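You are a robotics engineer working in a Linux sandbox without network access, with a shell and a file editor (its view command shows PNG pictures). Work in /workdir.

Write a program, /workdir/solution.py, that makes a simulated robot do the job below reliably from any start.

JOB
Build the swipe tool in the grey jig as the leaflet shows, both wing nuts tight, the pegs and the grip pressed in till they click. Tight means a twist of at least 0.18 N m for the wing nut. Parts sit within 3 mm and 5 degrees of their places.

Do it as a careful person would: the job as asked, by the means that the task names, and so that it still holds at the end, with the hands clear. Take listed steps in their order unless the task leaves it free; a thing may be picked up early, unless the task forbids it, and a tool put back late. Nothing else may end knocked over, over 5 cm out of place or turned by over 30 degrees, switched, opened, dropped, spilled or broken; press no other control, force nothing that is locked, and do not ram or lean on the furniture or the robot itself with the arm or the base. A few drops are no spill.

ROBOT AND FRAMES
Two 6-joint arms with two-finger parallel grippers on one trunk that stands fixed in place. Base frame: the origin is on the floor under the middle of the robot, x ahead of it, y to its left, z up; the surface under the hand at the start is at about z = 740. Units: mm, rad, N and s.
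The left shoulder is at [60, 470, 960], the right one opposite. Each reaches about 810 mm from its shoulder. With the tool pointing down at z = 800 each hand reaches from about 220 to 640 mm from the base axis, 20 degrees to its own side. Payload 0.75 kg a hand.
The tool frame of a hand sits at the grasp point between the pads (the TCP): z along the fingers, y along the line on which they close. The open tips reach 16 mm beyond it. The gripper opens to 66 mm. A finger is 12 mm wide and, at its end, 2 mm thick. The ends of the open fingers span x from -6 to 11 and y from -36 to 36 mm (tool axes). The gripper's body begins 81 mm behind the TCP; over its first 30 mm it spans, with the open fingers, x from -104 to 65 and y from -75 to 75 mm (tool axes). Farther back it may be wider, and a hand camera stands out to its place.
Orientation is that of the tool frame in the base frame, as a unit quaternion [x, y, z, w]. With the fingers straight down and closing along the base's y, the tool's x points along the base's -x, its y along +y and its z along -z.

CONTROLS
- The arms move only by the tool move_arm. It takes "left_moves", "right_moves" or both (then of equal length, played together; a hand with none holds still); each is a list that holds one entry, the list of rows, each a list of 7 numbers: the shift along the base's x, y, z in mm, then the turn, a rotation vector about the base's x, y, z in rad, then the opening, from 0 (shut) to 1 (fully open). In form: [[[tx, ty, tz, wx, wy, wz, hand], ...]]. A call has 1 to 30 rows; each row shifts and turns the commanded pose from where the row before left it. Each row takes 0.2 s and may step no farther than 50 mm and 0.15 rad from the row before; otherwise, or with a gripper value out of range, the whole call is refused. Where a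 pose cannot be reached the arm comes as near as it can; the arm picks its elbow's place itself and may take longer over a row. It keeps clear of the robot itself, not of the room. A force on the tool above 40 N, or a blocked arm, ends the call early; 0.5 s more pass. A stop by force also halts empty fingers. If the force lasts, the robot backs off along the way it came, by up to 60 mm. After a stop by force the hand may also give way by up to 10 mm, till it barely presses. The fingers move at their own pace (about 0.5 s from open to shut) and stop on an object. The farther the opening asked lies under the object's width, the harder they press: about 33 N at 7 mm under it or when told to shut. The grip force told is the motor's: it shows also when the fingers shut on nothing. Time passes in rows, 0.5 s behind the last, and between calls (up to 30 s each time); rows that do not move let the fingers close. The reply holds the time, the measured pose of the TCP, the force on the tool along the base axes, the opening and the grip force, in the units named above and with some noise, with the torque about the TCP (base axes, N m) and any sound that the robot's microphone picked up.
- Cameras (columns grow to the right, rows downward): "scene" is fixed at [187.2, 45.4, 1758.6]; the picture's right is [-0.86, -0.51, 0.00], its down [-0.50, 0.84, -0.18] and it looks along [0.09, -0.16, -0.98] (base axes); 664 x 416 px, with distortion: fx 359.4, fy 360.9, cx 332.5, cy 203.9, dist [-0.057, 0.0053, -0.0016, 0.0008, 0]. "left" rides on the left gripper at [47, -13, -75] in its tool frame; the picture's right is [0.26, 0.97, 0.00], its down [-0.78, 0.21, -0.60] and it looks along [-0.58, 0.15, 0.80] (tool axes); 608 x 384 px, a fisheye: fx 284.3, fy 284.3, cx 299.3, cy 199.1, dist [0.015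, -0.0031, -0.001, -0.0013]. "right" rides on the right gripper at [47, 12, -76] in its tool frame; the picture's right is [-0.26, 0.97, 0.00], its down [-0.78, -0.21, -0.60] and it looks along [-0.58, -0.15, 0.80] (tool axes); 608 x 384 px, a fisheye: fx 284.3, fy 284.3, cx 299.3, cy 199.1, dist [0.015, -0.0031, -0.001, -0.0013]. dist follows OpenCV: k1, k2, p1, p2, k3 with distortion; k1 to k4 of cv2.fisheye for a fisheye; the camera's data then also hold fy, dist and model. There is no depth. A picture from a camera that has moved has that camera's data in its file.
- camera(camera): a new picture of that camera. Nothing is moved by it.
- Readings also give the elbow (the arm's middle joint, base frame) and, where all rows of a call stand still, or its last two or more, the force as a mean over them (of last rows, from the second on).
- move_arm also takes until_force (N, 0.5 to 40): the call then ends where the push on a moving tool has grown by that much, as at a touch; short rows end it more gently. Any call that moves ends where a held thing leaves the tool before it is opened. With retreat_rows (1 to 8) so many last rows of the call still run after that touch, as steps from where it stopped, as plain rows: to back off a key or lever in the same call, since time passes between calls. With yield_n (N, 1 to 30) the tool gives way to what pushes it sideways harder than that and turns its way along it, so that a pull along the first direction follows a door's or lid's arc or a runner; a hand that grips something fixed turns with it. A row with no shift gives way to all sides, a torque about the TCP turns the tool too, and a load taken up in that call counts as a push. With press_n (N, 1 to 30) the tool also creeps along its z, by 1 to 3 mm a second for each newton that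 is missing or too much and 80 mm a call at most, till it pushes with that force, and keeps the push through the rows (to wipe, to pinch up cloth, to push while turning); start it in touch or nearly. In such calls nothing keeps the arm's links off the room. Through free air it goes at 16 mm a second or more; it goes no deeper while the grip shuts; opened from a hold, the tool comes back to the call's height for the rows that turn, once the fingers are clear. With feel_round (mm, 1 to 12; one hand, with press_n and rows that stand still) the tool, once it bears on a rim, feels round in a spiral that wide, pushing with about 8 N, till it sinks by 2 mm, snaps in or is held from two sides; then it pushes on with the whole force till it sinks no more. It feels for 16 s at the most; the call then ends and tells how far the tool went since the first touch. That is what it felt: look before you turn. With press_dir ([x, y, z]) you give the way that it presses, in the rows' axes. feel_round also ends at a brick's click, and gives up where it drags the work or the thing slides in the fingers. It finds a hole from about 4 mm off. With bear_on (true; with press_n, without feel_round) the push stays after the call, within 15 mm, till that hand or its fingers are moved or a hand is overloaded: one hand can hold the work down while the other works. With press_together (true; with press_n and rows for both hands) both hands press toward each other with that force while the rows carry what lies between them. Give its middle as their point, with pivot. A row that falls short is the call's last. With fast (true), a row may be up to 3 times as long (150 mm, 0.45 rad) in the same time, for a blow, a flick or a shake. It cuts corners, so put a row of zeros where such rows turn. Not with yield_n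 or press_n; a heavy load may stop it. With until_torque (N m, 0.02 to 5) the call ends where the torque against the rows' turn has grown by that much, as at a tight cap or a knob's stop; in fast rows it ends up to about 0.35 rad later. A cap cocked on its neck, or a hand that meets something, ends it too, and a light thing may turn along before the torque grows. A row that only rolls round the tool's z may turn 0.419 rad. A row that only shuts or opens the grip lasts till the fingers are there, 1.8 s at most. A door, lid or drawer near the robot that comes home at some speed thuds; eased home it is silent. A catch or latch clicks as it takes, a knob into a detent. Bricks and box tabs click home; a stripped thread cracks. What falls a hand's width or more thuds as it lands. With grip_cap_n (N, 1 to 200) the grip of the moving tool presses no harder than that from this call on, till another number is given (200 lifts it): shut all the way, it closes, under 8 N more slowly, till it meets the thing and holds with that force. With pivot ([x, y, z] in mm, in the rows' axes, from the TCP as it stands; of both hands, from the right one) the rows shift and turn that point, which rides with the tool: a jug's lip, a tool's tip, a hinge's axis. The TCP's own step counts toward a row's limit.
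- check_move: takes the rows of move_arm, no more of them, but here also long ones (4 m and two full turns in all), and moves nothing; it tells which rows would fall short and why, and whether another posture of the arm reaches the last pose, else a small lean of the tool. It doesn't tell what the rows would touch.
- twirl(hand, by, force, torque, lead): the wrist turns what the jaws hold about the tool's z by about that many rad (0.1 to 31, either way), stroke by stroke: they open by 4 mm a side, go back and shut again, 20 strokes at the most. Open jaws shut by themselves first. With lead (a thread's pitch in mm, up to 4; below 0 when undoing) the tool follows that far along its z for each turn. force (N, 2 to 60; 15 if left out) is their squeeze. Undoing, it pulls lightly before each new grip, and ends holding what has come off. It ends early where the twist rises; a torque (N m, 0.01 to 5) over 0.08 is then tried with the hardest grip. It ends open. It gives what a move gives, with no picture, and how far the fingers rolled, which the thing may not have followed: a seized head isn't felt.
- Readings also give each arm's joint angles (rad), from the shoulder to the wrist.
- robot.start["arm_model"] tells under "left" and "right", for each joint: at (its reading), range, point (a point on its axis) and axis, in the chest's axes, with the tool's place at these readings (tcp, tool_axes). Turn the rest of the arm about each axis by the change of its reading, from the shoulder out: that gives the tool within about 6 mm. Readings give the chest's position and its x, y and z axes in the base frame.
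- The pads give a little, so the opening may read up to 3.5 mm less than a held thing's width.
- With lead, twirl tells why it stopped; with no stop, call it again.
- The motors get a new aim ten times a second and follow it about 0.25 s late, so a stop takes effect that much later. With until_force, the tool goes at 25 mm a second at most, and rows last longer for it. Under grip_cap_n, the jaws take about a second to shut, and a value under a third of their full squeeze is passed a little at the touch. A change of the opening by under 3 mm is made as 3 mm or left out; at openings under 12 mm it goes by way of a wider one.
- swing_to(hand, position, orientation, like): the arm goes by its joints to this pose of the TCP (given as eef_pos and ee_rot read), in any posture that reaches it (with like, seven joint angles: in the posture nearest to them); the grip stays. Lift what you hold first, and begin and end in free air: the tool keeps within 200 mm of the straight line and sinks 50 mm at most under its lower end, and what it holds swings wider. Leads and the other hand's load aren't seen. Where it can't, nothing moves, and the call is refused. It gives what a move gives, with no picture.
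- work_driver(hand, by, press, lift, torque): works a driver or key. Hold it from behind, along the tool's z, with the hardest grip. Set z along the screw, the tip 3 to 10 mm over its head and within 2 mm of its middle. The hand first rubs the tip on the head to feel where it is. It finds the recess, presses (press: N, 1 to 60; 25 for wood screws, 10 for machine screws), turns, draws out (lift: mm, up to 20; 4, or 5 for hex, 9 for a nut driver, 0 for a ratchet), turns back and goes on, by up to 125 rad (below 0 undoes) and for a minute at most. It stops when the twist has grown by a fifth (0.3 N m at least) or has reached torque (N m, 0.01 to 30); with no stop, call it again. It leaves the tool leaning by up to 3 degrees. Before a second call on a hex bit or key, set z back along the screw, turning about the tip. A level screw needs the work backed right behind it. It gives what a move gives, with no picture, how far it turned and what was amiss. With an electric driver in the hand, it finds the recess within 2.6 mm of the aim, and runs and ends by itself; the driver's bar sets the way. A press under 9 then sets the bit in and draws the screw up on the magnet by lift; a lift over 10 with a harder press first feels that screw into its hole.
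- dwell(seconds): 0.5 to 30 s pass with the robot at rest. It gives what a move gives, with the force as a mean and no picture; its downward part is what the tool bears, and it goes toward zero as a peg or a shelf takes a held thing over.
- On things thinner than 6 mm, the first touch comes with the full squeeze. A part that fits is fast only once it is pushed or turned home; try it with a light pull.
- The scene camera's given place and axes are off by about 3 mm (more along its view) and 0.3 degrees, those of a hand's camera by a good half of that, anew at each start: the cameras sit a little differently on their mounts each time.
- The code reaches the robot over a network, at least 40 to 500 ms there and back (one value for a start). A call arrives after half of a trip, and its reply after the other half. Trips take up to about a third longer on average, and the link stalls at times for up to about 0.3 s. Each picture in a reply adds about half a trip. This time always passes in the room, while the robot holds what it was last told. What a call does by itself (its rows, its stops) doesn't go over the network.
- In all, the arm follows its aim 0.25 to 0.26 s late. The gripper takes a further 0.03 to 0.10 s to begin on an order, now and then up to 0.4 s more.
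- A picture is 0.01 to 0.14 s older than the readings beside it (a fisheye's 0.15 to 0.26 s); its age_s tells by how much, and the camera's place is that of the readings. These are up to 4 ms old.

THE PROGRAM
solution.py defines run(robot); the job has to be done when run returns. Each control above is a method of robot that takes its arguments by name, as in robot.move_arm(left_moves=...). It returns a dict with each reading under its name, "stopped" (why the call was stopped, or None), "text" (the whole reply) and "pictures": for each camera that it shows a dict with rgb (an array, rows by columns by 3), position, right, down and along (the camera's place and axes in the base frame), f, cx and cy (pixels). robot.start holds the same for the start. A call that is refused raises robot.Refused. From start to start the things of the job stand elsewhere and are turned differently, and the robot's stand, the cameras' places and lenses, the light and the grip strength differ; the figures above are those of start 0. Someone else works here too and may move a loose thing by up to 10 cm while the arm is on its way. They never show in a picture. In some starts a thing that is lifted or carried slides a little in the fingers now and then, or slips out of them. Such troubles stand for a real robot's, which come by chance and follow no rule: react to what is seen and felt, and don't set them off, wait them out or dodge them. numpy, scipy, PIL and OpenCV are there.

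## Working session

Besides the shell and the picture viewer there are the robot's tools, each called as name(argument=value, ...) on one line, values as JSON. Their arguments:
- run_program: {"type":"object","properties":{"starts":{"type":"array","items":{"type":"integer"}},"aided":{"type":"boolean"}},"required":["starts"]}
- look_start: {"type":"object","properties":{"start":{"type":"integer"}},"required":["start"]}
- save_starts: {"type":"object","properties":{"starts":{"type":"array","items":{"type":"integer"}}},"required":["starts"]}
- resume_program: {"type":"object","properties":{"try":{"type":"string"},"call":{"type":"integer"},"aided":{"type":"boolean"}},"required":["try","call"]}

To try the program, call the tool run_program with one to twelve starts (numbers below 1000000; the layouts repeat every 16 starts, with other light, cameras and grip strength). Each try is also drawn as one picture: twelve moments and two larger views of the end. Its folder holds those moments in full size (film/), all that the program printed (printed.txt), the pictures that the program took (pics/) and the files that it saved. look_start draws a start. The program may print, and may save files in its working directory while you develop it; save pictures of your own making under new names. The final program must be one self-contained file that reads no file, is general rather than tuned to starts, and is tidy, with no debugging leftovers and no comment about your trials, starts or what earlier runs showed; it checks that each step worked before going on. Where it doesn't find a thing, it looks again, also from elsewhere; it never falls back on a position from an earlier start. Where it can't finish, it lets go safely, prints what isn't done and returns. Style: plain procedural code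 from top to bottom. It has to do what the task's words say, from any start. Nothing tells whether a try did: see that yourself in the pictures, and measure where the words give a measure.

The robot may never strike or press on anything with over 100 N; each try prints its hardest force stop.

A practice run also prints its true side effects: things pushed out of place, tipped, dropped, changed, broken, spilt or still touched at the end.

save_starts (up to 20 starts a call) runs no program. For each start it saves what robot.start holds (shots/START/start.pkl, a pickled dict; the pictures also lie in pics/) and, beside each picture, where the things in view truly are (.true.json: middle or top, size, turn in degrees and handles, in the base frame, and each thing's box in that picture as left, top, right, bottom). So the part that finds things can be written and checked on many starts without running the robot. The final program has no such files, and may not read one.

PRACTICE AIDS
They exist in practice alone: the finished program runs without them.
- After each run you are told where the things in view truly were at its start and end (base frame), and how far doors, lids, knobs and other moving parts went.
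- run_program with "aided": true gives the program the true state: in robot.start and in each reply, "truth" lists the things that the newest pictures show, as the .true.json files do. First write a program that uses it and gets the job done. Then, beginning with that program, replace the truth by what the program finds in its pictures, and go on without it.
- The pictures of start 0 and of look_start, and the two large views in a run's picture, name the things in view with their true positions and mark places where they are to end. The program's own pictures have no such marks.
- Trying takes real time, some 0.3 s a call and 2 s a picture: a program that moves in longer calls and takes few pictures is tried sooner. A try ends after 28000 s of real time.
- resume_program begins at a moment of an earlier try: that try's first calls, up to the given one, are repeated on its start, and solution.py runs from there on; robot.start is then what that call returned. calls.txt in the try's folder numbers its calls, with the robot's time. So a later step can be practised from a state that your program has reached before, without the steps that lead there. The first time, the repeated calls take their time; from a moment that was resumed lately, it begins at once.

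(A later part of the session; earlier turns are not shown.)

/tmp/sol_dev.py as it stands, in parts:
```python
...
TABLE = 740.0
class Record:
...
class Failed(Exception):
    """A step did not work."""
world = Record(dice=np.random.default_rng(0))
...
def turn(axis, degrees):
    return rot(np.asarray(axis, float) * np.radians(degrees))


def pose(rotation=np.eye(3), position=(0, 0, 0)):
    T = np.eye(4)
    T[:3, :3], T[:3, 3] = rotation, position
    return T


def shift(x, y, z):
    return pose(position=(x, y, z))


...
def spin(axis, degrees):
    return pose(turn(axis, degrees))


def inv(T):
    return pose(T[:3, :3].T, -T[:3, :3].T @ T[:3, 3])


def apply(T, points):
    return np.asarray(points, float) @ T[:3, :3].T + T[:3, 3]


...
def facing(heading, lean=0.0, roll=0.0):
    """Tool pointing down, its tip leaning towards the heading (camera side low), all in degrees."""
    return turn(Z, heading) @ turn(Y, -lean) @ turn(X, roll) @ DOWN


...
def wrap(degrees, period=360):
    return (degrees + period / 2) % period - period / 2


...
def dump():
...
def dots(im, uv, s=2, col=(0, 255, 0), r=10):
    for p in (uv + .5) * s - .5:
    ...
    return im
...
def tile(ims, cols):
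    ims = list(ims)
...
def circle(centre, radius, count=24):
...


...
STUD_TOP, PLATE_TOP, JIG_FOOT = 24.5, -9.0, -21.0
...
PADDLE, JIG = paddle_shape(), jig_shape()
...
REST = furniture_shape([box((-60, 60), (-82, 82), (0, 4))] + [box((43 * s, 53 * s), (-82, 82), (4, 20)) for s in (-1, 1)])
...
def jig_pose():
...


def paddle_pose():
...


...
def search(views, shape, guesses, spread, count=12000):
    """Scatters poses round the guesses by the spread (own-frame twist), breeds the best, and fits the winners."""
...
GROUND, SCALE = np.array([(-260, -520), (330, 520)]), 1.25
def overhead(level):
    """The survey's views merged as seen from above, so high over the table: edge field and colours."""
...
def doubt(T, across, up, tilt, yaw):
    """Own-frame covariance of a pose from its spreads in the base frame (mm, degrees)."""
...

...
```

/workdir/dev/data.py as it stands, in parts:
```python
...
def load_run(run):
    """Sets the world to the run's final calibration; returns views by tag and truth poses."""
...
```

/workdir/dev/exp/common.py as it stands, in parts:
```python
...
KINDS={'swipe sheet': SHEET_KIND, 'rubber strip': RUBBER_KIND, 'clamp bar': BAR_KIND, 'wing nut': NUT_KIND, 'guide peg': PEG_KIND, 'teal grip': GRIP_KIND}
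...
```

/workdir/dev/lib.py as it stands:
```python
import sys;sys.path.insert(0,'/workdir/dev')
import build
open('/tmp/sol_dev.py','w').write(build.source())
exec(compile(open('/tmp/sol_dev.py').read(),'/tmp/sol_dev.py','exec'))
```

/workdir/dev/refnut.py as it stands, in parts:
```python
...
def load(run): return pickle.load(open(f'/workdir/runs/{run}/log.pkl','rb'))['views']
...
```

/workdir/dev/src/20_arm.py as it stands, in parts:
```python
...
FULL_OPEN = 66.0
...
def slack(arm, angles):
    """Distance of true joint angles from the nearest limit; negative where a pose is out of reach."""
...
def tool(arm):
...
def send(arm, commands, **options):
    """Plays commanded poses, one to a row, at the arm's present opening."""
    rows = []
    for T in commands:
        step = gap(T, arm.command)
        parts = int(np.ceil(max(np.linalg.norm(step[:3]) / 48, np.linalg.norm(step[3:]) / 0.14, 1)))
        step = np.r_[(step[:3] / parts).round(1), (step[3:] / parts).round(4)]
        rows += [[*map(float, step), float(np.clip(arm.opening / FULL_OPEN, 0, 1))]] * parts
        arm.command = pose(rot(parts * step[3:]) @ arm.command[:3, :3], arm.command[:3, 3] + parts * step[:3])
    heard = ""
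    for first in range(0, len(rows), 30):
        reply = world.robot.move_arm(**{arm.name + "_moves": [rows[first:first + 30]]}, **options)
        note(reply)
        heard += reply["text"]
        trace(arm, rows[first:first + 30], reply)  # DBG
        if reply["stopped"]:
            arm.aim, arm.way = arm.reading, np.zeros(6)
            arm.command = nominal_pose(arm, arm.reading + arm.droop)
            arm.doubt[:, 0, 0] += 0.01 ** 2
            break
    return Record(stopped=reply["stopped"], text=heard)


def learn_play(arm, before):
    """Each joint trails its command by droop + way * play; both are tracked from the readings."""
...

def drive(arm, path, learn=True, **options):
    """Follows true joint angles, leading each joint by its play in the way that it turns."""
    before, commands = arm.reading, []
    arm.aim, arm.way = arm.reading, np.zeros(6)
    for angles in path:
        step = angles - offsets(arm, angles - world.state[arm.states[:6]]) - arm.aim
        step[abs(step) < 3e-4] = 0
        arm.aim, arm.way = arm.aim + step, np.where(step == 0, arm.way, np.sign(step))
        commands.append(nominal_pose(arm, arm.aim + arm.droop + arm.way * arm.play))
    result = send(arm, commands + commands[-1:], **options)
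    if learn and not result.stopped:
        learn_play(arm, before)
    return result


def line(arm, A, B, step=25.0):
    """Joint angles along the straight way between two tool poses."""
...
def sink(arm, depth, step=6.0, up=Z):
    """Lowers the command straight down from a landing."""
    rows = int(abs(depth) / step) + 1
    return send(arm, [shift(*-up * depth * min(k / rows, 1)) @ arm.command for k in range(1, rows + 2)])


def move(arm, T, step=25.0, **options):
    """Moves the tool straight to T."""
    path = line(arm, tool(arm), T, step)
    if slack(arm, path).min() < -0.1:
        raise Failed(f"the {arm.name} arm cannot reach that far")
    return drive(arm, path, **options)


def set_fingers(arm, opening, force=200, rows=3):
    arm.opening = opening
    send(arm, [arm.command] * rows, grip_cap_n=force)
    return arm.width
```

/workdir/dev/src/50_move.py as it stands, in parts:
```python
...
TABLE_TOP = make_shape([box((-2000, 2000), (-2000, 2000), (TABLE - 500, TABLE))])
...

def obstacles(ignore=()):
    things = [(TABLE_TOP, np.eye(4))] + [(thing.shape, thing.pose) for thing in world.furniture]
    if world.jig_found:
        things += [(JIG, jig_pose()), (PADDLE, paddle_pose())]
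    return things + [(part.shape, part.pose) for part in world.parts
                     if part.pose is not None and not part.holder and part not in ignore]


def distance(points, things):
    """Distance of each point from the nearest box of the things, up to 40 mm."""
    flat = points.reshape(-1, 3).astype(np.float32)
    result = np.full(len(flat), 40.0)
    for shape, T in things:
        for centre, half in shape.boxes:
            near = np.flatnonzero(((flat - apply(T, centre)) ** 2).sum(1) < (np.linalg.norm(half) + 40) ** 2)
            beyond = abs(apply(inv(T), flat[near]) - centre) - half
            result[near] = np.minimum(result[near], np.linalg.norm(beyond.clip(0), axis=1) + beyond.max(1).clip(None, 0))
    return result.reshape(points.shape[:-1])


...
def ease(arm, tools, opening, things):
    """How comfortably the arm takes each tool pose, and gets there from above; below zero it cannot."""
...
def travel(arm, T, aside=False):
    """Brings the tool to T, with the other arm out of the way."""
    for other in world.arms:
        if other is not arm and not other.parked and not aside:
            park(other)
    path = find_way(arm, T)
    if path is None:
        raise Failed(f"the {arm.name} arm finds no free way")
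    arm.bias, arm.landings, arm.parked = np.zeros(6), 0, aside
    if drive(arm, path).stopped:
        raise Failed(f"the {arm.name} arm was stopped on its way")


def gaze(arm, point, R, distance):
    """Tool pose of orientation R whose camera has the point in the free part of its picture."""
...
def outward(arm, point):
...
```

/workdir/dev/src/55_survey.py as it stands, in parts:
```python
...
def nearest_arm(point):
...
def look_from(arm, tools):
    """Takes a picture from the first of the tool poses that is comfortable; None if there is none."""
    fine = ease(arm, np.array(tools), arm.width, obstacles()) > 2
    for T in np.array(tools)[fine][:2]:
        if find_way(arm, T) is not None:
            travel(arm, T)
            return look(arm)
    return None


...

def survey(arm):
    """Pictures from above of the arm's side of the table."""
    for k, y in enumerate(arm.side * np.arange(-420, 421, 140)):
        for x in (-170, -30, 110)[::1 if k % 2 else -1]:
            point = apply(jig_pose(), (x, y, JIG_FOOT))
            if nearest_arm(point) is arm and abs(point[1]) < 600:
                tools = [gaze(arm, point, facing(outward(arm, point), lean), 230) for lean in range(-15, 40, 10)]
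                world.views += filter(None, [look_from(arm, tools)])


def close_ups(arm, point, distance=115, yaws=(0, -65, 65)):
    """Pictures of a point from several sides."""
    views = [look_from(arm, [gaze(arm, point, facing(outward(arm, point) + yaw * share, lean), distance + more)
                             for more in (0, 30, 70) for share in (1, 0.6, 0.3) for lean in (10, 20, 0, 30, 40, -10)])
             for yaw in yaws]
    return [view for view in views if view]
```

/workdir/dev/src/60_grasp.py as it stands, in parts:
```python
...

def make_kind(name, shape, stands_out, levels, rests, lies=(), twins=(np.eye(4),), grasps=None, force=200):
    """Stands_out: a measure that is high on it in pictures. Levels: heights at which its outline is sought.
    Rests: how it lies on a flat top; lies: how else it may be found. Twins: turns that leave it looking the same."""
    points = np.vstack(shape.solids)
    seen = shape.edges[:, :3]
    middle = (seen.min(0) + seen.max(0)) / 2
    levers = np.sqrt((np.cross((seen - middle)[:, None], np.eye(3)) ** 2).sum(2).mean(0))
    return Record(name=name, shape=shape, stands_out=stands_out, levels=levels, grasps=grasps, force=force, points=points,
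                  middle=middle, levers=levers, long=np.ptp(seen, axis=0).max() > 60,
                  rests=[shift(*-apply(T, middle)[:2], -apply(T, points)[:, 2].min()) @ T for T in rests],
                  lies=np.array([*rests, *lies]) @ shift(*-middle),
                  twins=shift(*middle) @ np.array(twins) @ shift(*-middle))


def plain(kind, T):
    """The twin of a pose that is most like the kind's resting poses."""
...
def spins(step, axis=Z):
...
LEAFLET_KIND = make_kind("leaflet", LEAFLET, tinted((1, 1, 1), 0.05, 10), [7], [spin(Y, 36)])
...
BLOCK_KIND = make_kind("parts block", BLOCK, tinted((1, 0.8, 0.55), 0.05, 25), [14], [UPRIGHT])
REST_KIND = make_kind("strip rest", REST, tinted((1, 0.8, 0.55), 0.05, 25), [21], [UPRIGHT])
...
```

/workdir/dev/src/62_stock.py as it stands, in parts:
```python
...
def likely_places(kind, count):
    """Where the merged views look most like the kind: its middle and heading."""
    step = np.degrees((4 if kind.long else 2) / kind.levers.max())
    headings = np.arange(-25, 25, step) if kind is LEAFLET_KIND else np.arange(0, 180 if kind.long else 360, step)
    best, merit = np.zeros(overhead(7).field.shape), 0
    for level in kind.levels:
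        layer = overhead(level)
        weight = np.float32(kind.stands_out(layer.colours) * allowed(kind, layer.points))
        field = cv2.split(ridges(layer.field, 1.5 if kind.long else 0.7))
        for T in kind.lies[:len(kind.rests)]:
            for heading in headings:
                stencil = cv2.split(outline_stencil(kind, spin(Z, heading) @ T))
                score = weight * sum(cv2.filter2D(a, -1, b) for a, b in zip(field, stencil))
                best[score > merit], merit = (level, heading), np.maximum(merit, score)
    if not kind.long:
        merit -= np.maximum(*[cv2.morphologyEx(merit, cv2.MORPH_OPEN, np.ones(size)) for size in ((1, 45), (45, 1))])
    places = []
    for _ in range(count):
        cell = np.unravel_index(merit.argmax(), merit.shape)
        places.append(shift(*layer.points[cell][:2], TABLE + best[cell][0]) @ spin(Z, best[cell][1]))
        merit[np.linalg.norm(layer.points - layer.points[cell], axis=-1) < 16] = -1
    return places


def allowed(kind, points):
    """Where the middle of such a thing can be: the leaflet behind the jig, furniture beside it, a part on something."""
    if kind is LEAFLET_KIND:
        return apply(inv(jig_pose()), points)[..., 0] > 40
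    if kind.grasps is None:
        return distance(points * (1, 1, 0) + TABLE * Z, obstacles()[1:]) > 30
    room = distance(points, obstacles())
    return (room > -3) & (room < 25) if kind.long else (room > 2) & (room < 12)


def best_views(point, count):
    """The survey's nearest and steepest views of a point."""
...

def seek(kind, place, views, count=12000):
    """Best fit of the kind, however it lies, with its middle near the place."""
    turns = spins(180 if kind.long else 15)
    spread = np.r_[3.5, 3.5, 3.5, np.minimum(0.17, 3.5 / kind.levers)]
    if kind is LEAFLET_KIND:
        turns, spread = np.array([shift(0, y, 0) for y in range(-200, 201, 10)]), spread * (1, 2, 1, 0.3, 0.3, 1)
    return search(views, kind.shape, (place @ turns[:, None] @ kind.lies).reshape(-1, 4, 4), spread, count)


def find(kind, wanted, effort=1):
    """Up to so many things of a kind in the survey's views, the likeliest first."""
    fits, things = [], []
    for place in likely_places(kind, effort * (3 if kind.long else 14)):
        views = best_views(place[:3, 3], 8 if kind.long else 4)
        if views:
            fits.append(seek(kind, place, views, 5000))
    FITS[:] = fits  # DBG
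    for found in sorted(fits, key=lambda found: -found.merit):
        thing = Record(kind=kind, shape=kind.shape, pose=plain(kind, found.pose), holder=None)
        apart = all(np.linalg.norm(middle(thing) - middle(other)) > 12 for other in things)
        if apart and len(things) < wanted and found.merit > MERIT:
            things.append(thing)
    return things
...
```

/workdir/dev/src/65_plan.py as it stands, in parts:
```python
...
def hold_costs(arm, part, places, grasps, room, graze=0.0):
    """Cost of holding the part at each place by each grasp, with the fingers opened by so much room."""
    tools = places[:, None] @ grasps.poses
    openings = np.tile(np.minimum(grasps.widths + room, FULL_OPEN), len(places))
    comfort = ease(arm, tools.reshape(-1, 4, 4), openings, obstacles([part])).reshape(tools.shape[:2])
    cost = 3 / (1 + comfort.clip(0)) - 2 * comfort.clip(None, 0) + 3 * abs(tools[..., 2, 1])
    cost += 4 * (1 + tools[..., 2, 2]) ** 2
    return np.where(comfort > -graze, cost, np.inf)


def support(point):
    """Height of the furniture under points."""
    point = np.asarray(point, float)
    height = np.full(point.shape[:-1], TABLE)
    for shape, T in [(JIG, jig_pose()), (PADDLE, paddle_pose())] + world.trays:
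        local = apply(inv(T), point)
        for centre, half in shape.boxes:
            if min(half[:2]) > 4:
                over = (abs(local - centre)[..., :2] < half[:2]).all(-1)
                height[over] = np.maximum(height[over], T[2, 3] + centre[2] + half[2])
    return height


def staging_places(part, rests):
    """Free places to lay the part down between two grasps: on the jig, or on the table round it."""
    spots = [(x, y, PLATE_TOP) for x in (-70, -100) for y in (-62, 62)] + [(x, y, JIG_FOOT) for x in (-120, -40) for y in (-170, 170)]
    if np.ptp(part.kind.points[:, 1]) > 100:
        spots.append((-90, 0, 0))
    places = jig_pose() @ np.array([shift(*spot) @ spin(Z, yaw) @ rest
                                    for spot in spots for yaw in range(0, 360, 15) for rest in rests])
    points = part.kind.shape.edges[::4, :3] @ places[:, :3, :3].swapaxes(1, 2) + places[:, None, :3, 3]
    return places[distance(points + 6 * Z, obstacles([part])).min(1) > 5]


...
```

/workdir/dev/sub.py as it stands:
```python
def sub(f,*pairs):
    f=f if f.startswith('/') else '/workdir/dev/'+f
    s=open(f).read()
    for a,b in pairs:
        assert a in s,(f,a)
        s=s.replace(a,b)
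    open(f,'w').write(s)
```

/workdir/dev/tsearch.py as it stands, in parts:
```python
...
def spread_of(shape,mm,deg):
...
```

```bash
cd /workdir/dev; python3 - <<'E'
from sub import sub
sub('src/20_arm.py',
('''    """Plays commanded poses, one to a row, at the arm's present opening."""''','''    """Plays commanded poses, one to a row, at the arm's present opening; returns the replies' text."""'''),
('''            arm.doubt[:, 0, 0] += 0.01 ** 2
            break
    return Record(stopped=reply["stopped"], text=heard)
''','''            arm.doubt[:, 0, 0] += 0.01 ** 2
            raise Failed(f"the {arm.name} arm was stopped: {reply['stopped']}")
    return heard
'''),
('''def drive(arm, path, learn=True, **options):''','''def drive(arm, path, learn=True):'''),
('''    result = send(arm, commands + commands[-1:], **options)
    if learn and not result.stopped:
        learn_play(arm, before)
    return result
''','''    send(arm, commands + commands[-1:])
    if learn:
        learn_play(arm, before)
'''),
('''def move(arm, T, step=25.0, **options):
    """Moves the tool straight to T."""
    path = line(arm, tool(arm), T, step)
    if slack(arm, path).min() < -0.1:
        raise Failed(f"the {arm.name} arm cannot reach that far")
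    return drive(arm, path, **options)


''',''),
("    return send(arm, [shift(*-up","    send(arm, [shift(*-up"),
('''    arm.opening = opening
    send(arm, [arm.command] * rows, grip_cap_n=force)
''','''    opening = min(opening, FULL_OPEN)
    if opening != arm.opening:
        arm.opening = opening
        send(arm, [arm.command] * rows, grip_cap_n=force)
'''))
sub('src/50_move.py',
('''def obstacles(ignore=()):
    things = [(TABLE_TOP, np.eye(4))] + [(thing.shape, thing.pose) for thing in world.furniture]
    if world.jig_found:
        things += [(JIG, jig_pose()), (PADDLE, paddle_pose())]
    return things + [(part.shape, part.pose) for part in world.parts
                     if part.pose is not None and not part.holder and part not in ignore]
''','''def fixtures():
    jig = [(JIG, jig_pose()), (PADDLE, paddle_pose())] if world.jig_found else []
    return jig + [(thing.shape, thing.pose) for thing in world.furniture]


def obstacles(but=None):
    parts = [(part.shape, part.pose) for part in world.parts if not part.holder and part is not but]
    return [(TABLE_TOP, np.eye(4))] + fixtures() + parts
'''),
('''    if drive(arm, path).stopped:
        raise Failed(f"the {arm.name} arm was stopped on its way")
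''','''    drive(arm, path)
'''),
('''    flat = points.reshape(-1, 3).astype(np.float32)
    result = np.full(len(flat), 40.0)
    for shape, T in things:
        for centre, half in shape.boxes:
            near = np.flatnonzero(((flat - apply(T, centre)) ** 2).sum(1) < (np.linalg.norm(half) + 40) ** 2)
            beyond = abs(apply(inv(T), flat[near]) - centre) - half
            result[near] = np.minimum(result[near], np.linalg.norm(beyond.clip(0), axis=1) + beyond.max(1).clip(None, 0))
''','''    flat = np.ascontiguousarray(points.reshape(-1, 3).T, np.float32)
    result = np.full(flat.shape[1], 40.0)
    for shape, T in things:
        local = np.float32(T[:3, :3].T) @ (flat - np.float32(T[:3, 3:]))
        for centre, half in np.float32(shape.boxes)[..., None]:
            beyond = abs(local - centre) - half
            near = np.flatnonzero(beyond.max(0) < 40)
            beyond = beyond[:, near]
            result[near] = np.minimum(result[near], np.linalg.norm(beyond.clip(0), axis=0) + beyond.max(0).clip(None, 0))
'''))
sub('src/55_survey.py',
("    fine = ease(arm, np.array(tools), arm.width, obstacles()) > 2\n","    fine = ease(arm, np.array(tools), arm.width, obstacles() + [(TABLE_TOP, shift(0, 0, 28))]) > 2\n"),
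('''    """Takes a picture from the first of the tool poses that is comfortable; None if there is none."""
''','''    """Takes a picture from the first of the tool poses that is comfortable; None if there is none."""
    set_fingers(arm, FULL_OPEN)
'''),
('''def survey(arm):
    """Pictures from above of the arm's side of the table."""
    for k, y in enumerate(arm.side * np.arange(-420, 421, 140)):
        for x in (-170, -30, 110)[::1 if k % 2 else -1]:
            point = apply(jig_pose(), (x, y, JIG_FOOT))
            if nearest_arm(point) is arm and abs(point[1]) < 600:
                tools = [gaze(arm, point, facing(outward(arm, point), lean), 230) for lean in range(-15, 40, 10)]
                world.views += filter(None, [look_from(arm, tools)])
''','''def survey(centre, spacing, columns):
    """Pictures from above of a grid of points on the table, three deep and so many to each side."""
    world.layers = {}
    for arm in world.arms[::-1]:
        for column in range(-columns, columns + 1):
            for row in (-1, 0, 1)[::1 if column % 2 else -1]:
                point = np.array([centre[0] + spacing * row, centre[1] + spacing * column * arm.side, TABLE])
                if nearest_arm(point) is arm and abs(point[1]) < 600:
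                    tools = [gaze(arm, point, facing(outward(arm, point), lean), 140 + 0.65 * spacing)
                             for lean in range(-15, 40, 10)]
                    world.views += filter(None, [look_from(arm, tools)])
'''),
("for more in (0, 30, 70)","for more in (0, 14, 35, 70)"))
sub('src/60_grasp.py',
('''def make_kind(name, shape, stands_out, levels, rests, lies=(), twins=(np.eye(4),), grasps=None, force=200):''',
 '''def make_kind(name, shape, stands_out, levels, rests, lies=(), twins=(np.eye(4),), grasps=None, force=200):'''),
("long=np.ptp(seen, axis=0).max() > 60,","long=np.ptp(seen, axis=0).max() > 60, along=np.eye(3)[levers.argmin()],"))
sub('src/62_stock.py',
('''        return distance(points * (1, 1, 0) + TABLE * Z, obstacles()[1:]) > 30
    room = distance(points, obstacles())
    return (room > -3) & (room < 25) if kind.long else (room > 2) & (room < 12)
''','''        return distance(points * (1, 1, 0) + TABLE * Z, fixtures()) > 30
    room = distance(points, obstacles())
    return room > -3 if kind.long else (room > 2) & (room < 12)
'''),
('''    turns = spins(180 if kind.long else 15)
    spread = np.r_[3.5, 3.5, 3.5, np.minimum(0.17, 3.5 / kind.levers)]
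    if kind is LEAFLET_KIND:
        turns, spread = np.array([shift(0, y, 0) for y in range(-200, 201, 10)]), spread * (1, 2, 1, 0.3, 0.3, 1)
    return search(views, kind.shape, (place @ turns[:, None] @ kind.lies).reshape(-1, 4, 4), spread, count)
''','''    turns, spread = spins(15), spread_of(kind, 3.5, 0.17)
    if kind is LEAFLET_KIND:
        turns, spread = np.array([shift(0, y, 0) for y in range(-200, 201, 10)]), spread * (1, 2, 1, 0.3, 0.3, 1)
    elif kind.long:
        turns = np.vstack([spins(180) @ shift(*kind.along * slide) for slide in range(-21, 22, 7)])
    return search(views, kind.shape, (place @ turns[:, None] @ kind.lies).reshape(-1, 4, 4), spread, count)
'''),
('''def seek(''','''def spread_of(kind, reach, turning):
    return np.r_[reach, reach, reach, np.minimum(turning, reach / kind.levers)]


def seek('''))
s=open('src/62_stock.py').read()
s=s[:s.index('def find(kind')]+'''def find(kind):
    """What may be things of the kind in the survey's views, the likeliest first."""
    leads = []
    for place in likely_places(kind, 4 if kind.long else 14):
        views = best_views(place[:3, 3], 8 if kind.long else 4)
        if views:
            found = seek(kind, place, views, 6000)
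            leads.append(Record(kind=kind, shape=kind.shape, pose=plain(kind, found.pose), merit=found.merit,
                                holder=None, seat=None, pressed=False))
    return sorted(leads, key=lambda lead: -lead.merit)
'''
open('src/62_stock.py','w').write(s)
s=open('src/65_plan.py').read()
a,b=s.index('def support('),s.index('def staging_places')
open('src/65_plan.py','w').write((s[:a]+s[b:]).replace('obstacles([part])','obstacles(part)'))
E
cat > tstock.py <<'E'
exec(open('/workdir/dev/data.py').read())
NAMES={'leaflet':LEAFLET_KIND,'parts block':BLOCK_KIND,**{k:KINDS[k] for k in ('swipe sheet','rubber strip','clamp bar','teal grip')},'strip rest':REST_KIND,**{k:KINDS[k] for k in ('wing nut','guide peg')}}
for run in eval('RUNS'+sys.argv[1]):
    V,truth=load_run(run); t0=time.time(); world.layers={}; out=[]
    for nm,kind in NAMES.items():
        FITS=find(kind); hit=set(); line=''; things=[]
        for t in list({tuple(t.centre.round(-1)):t for t in truth if t.name==nm}.values()):
            c=t.centre if nm!='leaflet' else apply(pose(turn(Z,t.yaw+90),(*t.centre[:2],TABLE))@shift(-96,0,0)@spin(Y,36),kind.middle)
            d=np.array([np.linalg.norm(apply(f.pose,kind.middle)-c) for f in FITS]); ks=np.flatnonzero(d<(12 if nm=='leaflet' else 8)); hit|=set(np.flatnonzero(d<12))
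            k=max(ks,key=lambda k:FITS[k].merit) if len(ks) else d.argmin(); line+=f' {FITS[k].merit:.1f}'+(f'({d[k]:.0f}mm)' if d[k]>2 else ''); things.append(FITS[k])
        out.append(nm.split()[-1][:4]+line+f' /{max([0]+[f.merit for k,f in enumerate(FITS) if k not in hit]):.1f}')
        (world.parts if kind.grasps else world.furniture).extend(FITS[:1] if kind.long else things)
        if nm=='leaflet': world.layers={}
    print(run[-2:],' | '.join(out),f'{time.time()-t0:.0f}s',flush=True)
E
export OMP_NUM_THREADS=1 OPENBLAS_NUM_THREADS=1; (python3 tstock.py "[:7]" > /tmp/a.txt 2>&1 &) ; timeout 570 python3 tstock.py "[7:]" > /tmp/b.txt 2>&1; cat /tmp/a.txt /tmp/b.txt
```

```text
16 leaf 6.2(5mm) /0.0 | bloc 10.0(3mm) /5.7 | shee 10.5 /5.5 | stri 10.6 /4.8 | bar 12.0 /4.6 | grip 6.3 /0.0 | rest 7.4 /2.9 | nut 4.3 5.9 /2.8 | peg 4.5 5.3 /2.2 84s
17 leaf 6.9(8mm) /0.0 | bloc 9.3(3mm) /5.0 | shee 9.2 /0.0 | stri 9.3 /2.3 | bar 12.2 /4.6 | grip 9.6 /0.0 | rest 5.3(22mm) /5.3 | nut 6.3 5.8 /2.7 | peg 4.6 3.5 /2.6 77s
18 leaf 6.5(6mm) /0.0 | bloc 8.4(3mm) /0.0 | shee 11.0 /5.4 | stri 9.7 /5.2 | bar 11.1 /3.8 | grip 6.5(2mm) /0.0 | rest 4.6(21mm) /4.6 | nut 5.4 4.7 /2.2 | peg 1.8(4mm) 2.7(3mm) /2.0 75s
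20 leaf 5.9(10mm) /0.0 | bloc 8.1(4mm) /6.1 | shee 11.3 /5.3 | stri 9.8 /4.9 | bar 11.7 /4.0 | grip 6.6 /0.0 | rest 7.1 /4.3 | nut 3.4(2mm) 4.4 /2.4 | peg 1.7(11mm) 2.8(7mm) /2.4 78s
21 leaf 6.0(7mm) /0.0 | bloc 10.6(3mm) /4.5 | shee 11.7 /5.6 | stri 11.3 /5.1 | bar 11.7 /4.7 | grip 9.4 /5.8 | rest 4.5(25mm) /4.5 | nut 4.8 5.5 /2.5 | peg 3.5 3.4 /2.6 83s
22 leaf 6.1(7mm) /0.0 | bloc 10.6(3mm) /5.6 | shee 12.2 /4.6 | stri 9.8 /5.6 | bar 11.5 /3.2 | grip 4.4(9mm) /3.7 | rest 7.9 /4.1 | nut 4.2 4.6 /2.5 | peg 2.4(8mm) 2.7(5mm) /2.3 71s
24 leaf 6.3(4mm) /0.0 | bloc 9.7(3mm) /4.8 | shee 7.8 /4.1 | stri 7.2 /2.2 | bar 8.9 /3.4 | grip 9.4 /0.0 | rest 3.9(22mm) /3.9 | nut 5.3 4.8 /2.2 | peg 2.4(6mm) 2.0(8mm) /2.5 80s
25 leaf 6.8(8mm) 6.8(11mm) /0.0 | bloc 9.8(3mm) /4.0 | shee 11.3 /0.0 | stri 9.7 /0.0 | bar 11.3 /5.3 | grip 8.2 /0.0 | rest 4.9(8mm) /3.2 | nut 5.9 2.7 /2.1 | peg 4.0 2.8(5mm) /2.2 80s
26 leaf 6.3(7mm) /0.0 | bloc 9.7(3mm) /5.3 | shee 10.0 /4.6 | stri 9.5 /0.0 | bar 14.0 /4.0 | grip 5.0 /1.8 | rest 4.5(8mm) /2.2 | nut 5.3 3.9 /2.0 | peg 3.6 2.5(7mm) /2.2 75s
27 leaf 6.2(6mm) /0.0 | bloc 10.5(3mm) /0.0 | shee 10.4 /4.7 | stri 10.3 /3.8 | bar 13.1 /4.1 | grip 9.3 /0.0 | rest 3.3(12mm) /3.3 | nut 5.1 5.5 /2.8 | peg 2.9 3.1(6mm) /2.4 78s
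28 leaf 5.9(10mm) /0.0 | bloc 8.0(3mm) /4.4 | shee 10.3 /4.1 | stri 9.0 /4.8 | bar 11.8 /3.0 | grip 6.9 /4.9 | rest 3.6(9mm) /2.4 | nut 4.6 1.0(65mm) /2.6 | peg 2.4(5mm) 1.7(5mm) /2.1 79s
t3 leaf 6.2(9mm) /0.0 | bloc 5.4(6mm) /3.3 | shee 10.5 /5.2 | stri 11.1 /5.8 | bar 12.1 /5.2 | grip 8.0 /0.0 | rest 5.4(22mm) /5.4 | nut 3.6(6mm) 4.8(6mm) /1.9 | peg 2.0(11mm) 1.8(10mm) /2.4 72s
15 leaf 5.3(6mm) /4.9 | bloc 3.6(19mm) /4.4 | shee 9.5 /5.1 | stri 8.6 /4.5 | bar 7.6 /4.7 | grip 4.0(2mm) /3.8 | rest 2.3(10mm) /2.7 | nut 5.0(22mm) 3.5(28mm) /5.0 | peg 2.8(25mm) 1.9(22mm) /3.1 65s
```

```bash
cd /workdir/dev; cat > /tmp/t2.py <<'E'
exec(open('/workdir/dev/data.py').read())
ims=[]
for run,nm in (('026_start17','strip rest'),('026_start21','strip rest'),('026_start24','strip rest'),('026_start16','strip rest')):
    V,truth=load_run(run); world.layers={}
    t=[t for t in truth if t.name==nm][0]; print(t.size,t.centre,t.yaw)
    L=overhead(14); c=(t.centre[:2]-L.points[0,0,:2])/SCALE
    im=(L.colours[...,::-1]*200).clip(0,255).astype(np.uint8).copy()
    T=pose(turn(Z,t.yaw+90),(*t.centre[:2],TABLE))
    im=cv2.resize(im,None,fx=2,fy=2); dots(im,(apply(T,REST.edges[:,:3])[:,:2]-L.points[0,0,:2])/SCALE,2)
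    ims.append(cv2.getRectSubPix(im,(400,400),tuple(map(float,2*c))))
for run in ('026_start18','026_start20','026_start24','026_start28'):
    V,truth=load_run(run); world.layers={}
    L=overhead(7); im=(L.colours[...,::-1]*200).clip(0,255).astype(np.uint8).copy(); im=cv2.resize(im,None,fx=2,fy=2)
    P=[]
    for t in truth:
        if t.name in('guide peg','wing nut'):
            c=2*(t.centre[:2]-L.points[0,0,:2])/SCALE; cv2.circle(im,tuple(c.astype(int)),36,(0,255,0) if 'peg' in t.name else (0,0,255),1); P.append(c)
    ims.append(cv2.getRectSubPix(im,(400,400),tuple(map(float,(np.max(P,0)+np.min(P,0))/2))))
cv2.imwrite('/tmp/m.png',tile(ims,4))
E
rm -f /tmp/m.png; python3 /tmp/t2.py
```

```text
[164.0, 120.0, 20.0] [388.74 296.64 749.01] -85.52338263245949
[164.0, 120.0, 20.0] [473.19 126.74 749.  ] -87.5227423650596
[164.0, 120.0, 20.0] [340.25 143.07 749.  ] -85.81154874298895
[164.0, 120.0, 20.0] [381.75 167.43 749.  ] -88.17583432276163
```

View /tmp/m.png

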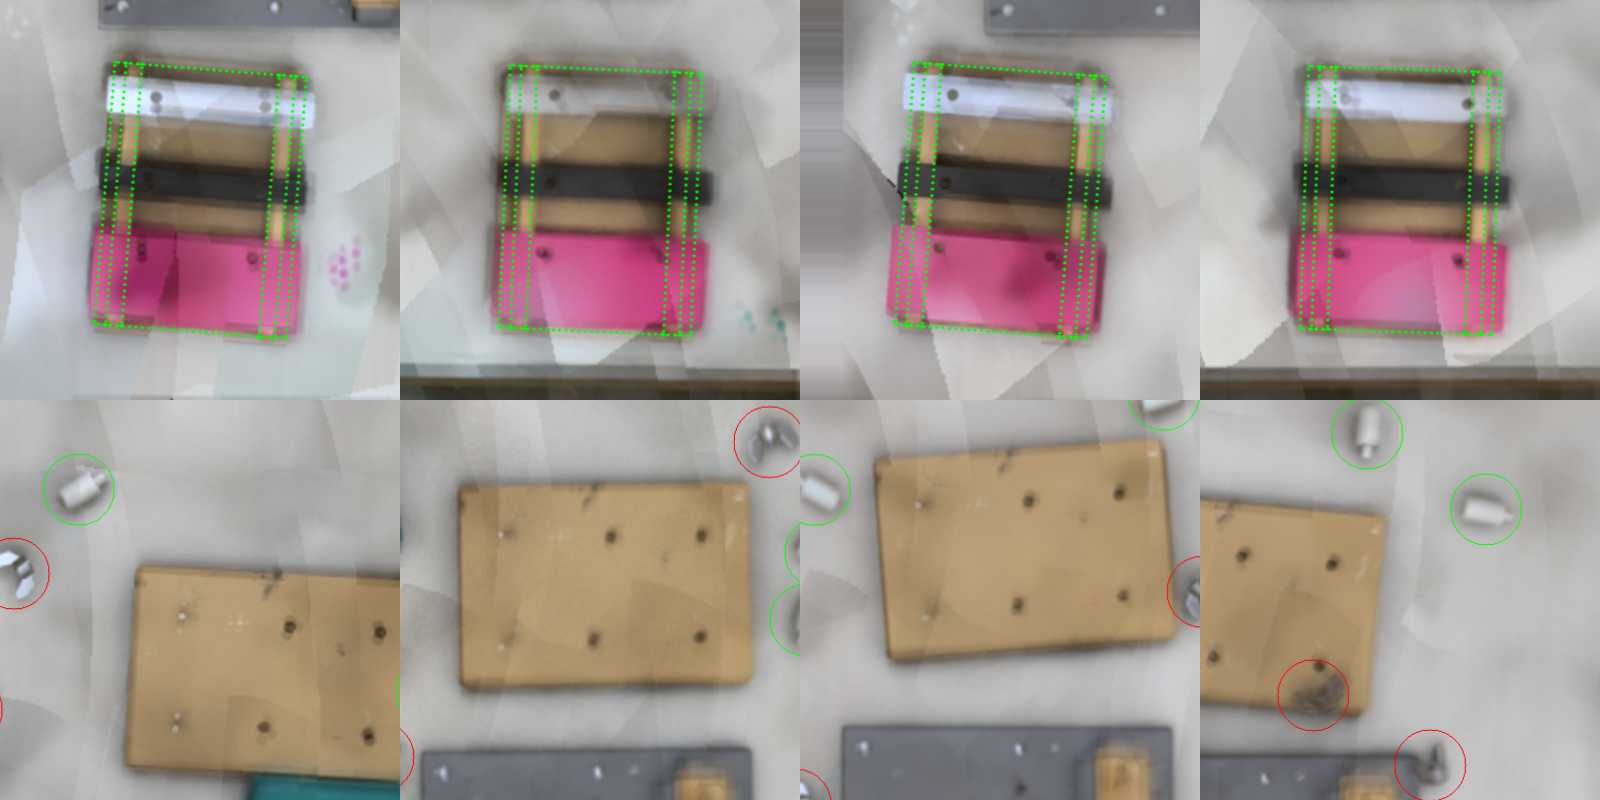

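```bash
cd /workdir/dev; python3 - <<'E'
from sub import sub
sub('src/62_stock.py',
("        places.append(shift(*layer.points[cell][:2], TABLE + best[cell][0]) @ spin(Z, best[cell][1]))\n","        places.append((shift(*layer.points[cell][:2], TABLE + best[cell][0]) @ spin(Z, best[cell][1]), merit[cell]))\n"),
("    for place in likely_places(","    for place, score in likely_places("),
("merit=found.merit,","merit=found.merit, score=score,"),
("    elif kind.long:\n        turns = np.vstack([spins(180) @ shift(*kind.along * slide) for slide in range(-21, 22, 7)])\n","    elif kind.long:\n        slides = range(-21, 22, 7) if kind.grasps else [0]\n        turns = np.vstack([spins(180) @ shift(*kind.along * slide) for slide in slides])\n"))
s=open('tstock.py').read()
s=s.replace("        out.append(","        if not kind.long: DUMP[run,nm]=[(f.merit,f.score,k in hit) for k,f in enumerate(FITS)]; pickle.dump(DUMP,open('/tmp/rank%s.pkl'%sys.argv[1],'wb'))\n        out.append(").replace("for run in","DUMP={}\nfor run in")
open('tstock.py','w').write(s)
E
export OMP_NUM_THREADS=1 OPENBLAS_NUM_THREADS=1; (python3 tstock.py "[:6]" > /tmp/a.txt 2>&1 &) ; timeout 570 python3 tstock.py "[6:12]" > /tmp/b.txt 2>&1; sleep 15; cat /tmp/a.txt /tmp/b.txt | cut -d'|' -f6-7
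python3 - <<'E'
import pickle,glob
for f in glob.glob('/tmp/rank*.pkl'):
    for (run,nm),r in pickle.load(open(f,'rb')).items():
        m=max(x[1] for x in r); r=sorted(r,key=lambda x:-x[0]*(max(x[1],0)/m)**.4)
        print(run[-2:],nm[-3:],' '.join(('*' if h else '')+f'{a:.1f}/{s/m:.2f}' for a,s,h in r[:5]),[k for k,x in enumerate(r) if x[2]])
E
```

```text
 grip 6.4 /0.0 | rest 4.6(7mm) /3.3 
 grip 9.6 /4.6 | rest 6.2(2mm) /3.0 
 grip 6.4 /0.0 | rest 3.7(3mm) /4.1 
 grip 6.5 /0.0 | rest 3.9(10mm) /4.3 
 grip 9.5 /5.6 | rest 6.7 /4.5 
 grip 4.3(10mm) /3.9 | rest 8.0 /4.2 
 grip 10.3 /0.0 | rest 3.4(26mm) /5.1 
 grip 9.3 /0.0 | rest 5.0(4mm) /4.0 
 grip 8.1 /5.8 | rest 3.4(9mm) /4.7 
 grip 5.1 /2.1 | rest 4.4(10mm) /2.4 
 grip 9.2 /0.0 | rest 3.4(9mm) /2.8 
 grip 6.8 /4.7 | rest 6.0 /2.7 
16 nut *5.9/1.00 *4.3/0.46 2.8/0.28 2.0/0.43 1.7/0.40 [0, 1]
16 peg *5.3/0.88 *4.5/1.00 2.4/0.28 1.8/0.50 1.7/0.56 [0, 1]
17 nut *6.3/1.00 *5.7/0.69 2.1/0.70 2.2/0.47 1.9/0.56 [0, 1, 6]
17 peg *4.7/1.00 *3.6/0.67 2.7/0.31 2.2/0.24 2.1/0.25 [0, 1]
18 nut *5.3/1.00 *4.8/0.93 *3.2/0.26 2.2/0.46 2.1/0.29 [0, 1, 2]
18 peg *2.0/1.00 *2.5/0.32 1.7/0.63 2.2/0.29 1.7/0.38 [0, 1]
20 nut *4.7/1.00 *3.4/0.40 2.4/0.29 2.0/0.39 1.9/0.36 [0, 1]
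20 peg *2.6/1.00 *2.1/0.55 1.9/0.53 2.4/0.14 1.8/0.21 [0, 1]
21 nut *5.7/1.00 *4.9/0.90 2.5/0.50 1.9/0.47 1.9/0.40 [0, 1]
21 peg *3.5/1.00 *3.4/0.45 2.2/0.57 2.1/0.47 2.3/0.24 [0, 1]
22 nut *4.2/1.00 *4.5/0.40 *3.7/0.37 2.5/0.36 2.3/0.43 [0, 1, 2]
22 peg *2.7/1.00 *2.6/0.84 2.2/0.69 2.3/0.39 1.7/0.39 [0, 1]
23 nut *5.5/1.00 *2.5/0.68 2.0/0.75 2.4/0.43 2.2/0.44 [0, 1]
23 peg *2.8/1.00 3.0/0.40 *2.5/0.51 2.8/0.26 2.3/0.27 [0, 2]
24 nut *5.3/1.00 *4.7/0.81 2.3/0.55 2.3/0.49 1.9/0.36 [0, 1]
24 peg *2.7/1.00 *2.1/0.87 2.4/0.47 2.2/0.28 2.0/0.33 [0, 1]
25 nut *5.9/0.36 *2.6/1.00 2.3/0.55 2.1/0.48 1.7/0.39 [0, 1]
25 peg *4.1/0.79 *2.7/1.00 2.1/0.41 2.2/0.22 2.0/0.17 [0, 1]
26 nut *5.3/1.00 2.7/0.49 *2.5/0.45 1.9/0.63 2.1/0.46 [0, 2]
26 peg *3.6/1.00 *2.7/0.52 2.3/0.32 2.2/0.34 1.9/0.37 [0, 1]
27 nut *5.5/1.00 *5.1/0.43 2.6/0.52 2.4/0.41 1.8/0.33 [0, 1, 6]
27 peg *3.1/1.00 *2.4/0.91 2.6/0.59 2.3/0.36 2.4/0.23 [0, 1]
28 nut *4.4/0.93 2.2/1.00 2.5/0.72 2.1/0.62 1.8/0.73 [0]
28 peg *2.7/0.63 *2.1/1.00 2.2/0.54 2.1/0.21 1.5/0.35 [0, 1]
```

```bash
cd /workdir/dev; cat > /tmp/t3.py <<'E'
exec(open('/workdir/dev/lib.py').read())
import glob
for n in range(16):
    seen={}
    for c in ('scene','left','right'):
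        for t in json.load(open(f'/workdir/shots/{n}/pics/000_{c}.true.json'))['things']: seen[(t['name'],tuple(t['centre']))]=t
    T=list(seen.values()); r=[t for t in T if t['name']=='strip rest']
    if not r: print(n,'no rest'); continue
    R=pose(turn(Z,r[0]['yaw']+90),r[0]['centre'])
    print(n,r[0]['yaw'],[(t['name'][-5:],apply(inv(R),t['centre']).round().astype(int).tolist(),int(wrap(t['yaw']-r[0]['yaw'],180))) for t in T if t['name'] in('swipe sheet','rubber strip','clamp bar')])
E
python3 /tmp/t3.py
```

```text
0 -88.0 [('sheet', [0, 50, 11], -90), ('strip', [0, -10, 11], -90), ('p bar', [1, -63, 13], -90)]
1 -86.0 [('sheet', [0, 50, 11], -90), ('strip', [0, -10, 11], -90), ('p bar', [0, -63, 13], -90)]
2 -94.0 [('sheet', [1, 50, 11], -90), ('strip', [1, -10, 11], -90), ('p bar', [0, -63, 13], -90)]
3 -86.0 [('sheet', [-1, 50, 11], -90), ('strip', [0, -10, 11], -90), ('p bar', [1, -63, 13], -90)]
4 -101.0 [('sheet', [0, 50, 11], -90), ('strip', [0, -10, 11], -90), ('p bar', [0, -63, 13], -90)]
5 -88.0 [('sheet', [0, 50, 11], -90), ('strip', [1, -10, 11], -90), ('p bar', [1, -63, 13], -90)]
6 -83.0 [('sheet', [0, 50, 11], -90), ('strip', [0, -10, 11], -90), ('p bar', [-1, -62, 13], -90)]
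7 -90.0 [('sheet', [0, 50, 11], -90), ('strip', [0, -10, 11], -90), ('p bar', [1, -63, 13], -90)]
8 -86.0 [('sheet', [-1, 49, 11], -90), ('strip', [0, -10, 11], -90), ('p bar', [1, -63, 13], -90)]
9 -87.0 [('sheet', [1, 50, 11], -90), ('strip', [0, -10, 11], -90), ('p bar', [0, -63, 13], -90)]
10 -77.0 [('sheet', [0, 49, 11], -90), ('strip', [1, -10, 11], -90), ('p bar', [1, -63, 13], -90)]
11 -76.0 [('sheet', [0, 49, 11], -90), ('strip', [0, -10, 11], -90), ('p bar', [1, -64, 13], -90)]
12 -80.0 [('sheet', [1, 50, 11], -90), ('strip', [0, -10, 11], -90), ('p bar', [0, -64, 13], -90)]
13 -103.0 [('sheet', [1, 50, 11], -90), ('strip', [0, -10, 11], -90), ('p bar', [0, -63, 13], -90)]
14 -77.0 [('sheet', [-1, 49, 11], -90), ('strip', [0, -10, 11], -90), ('p bar', [0, -64, 13], -90)]
15 -91.0 [('sheet', [0, 50, 11], -90), ('strip', [0, -10, 11], -90), ('p bar', [0, -63, 13], -90)]
```

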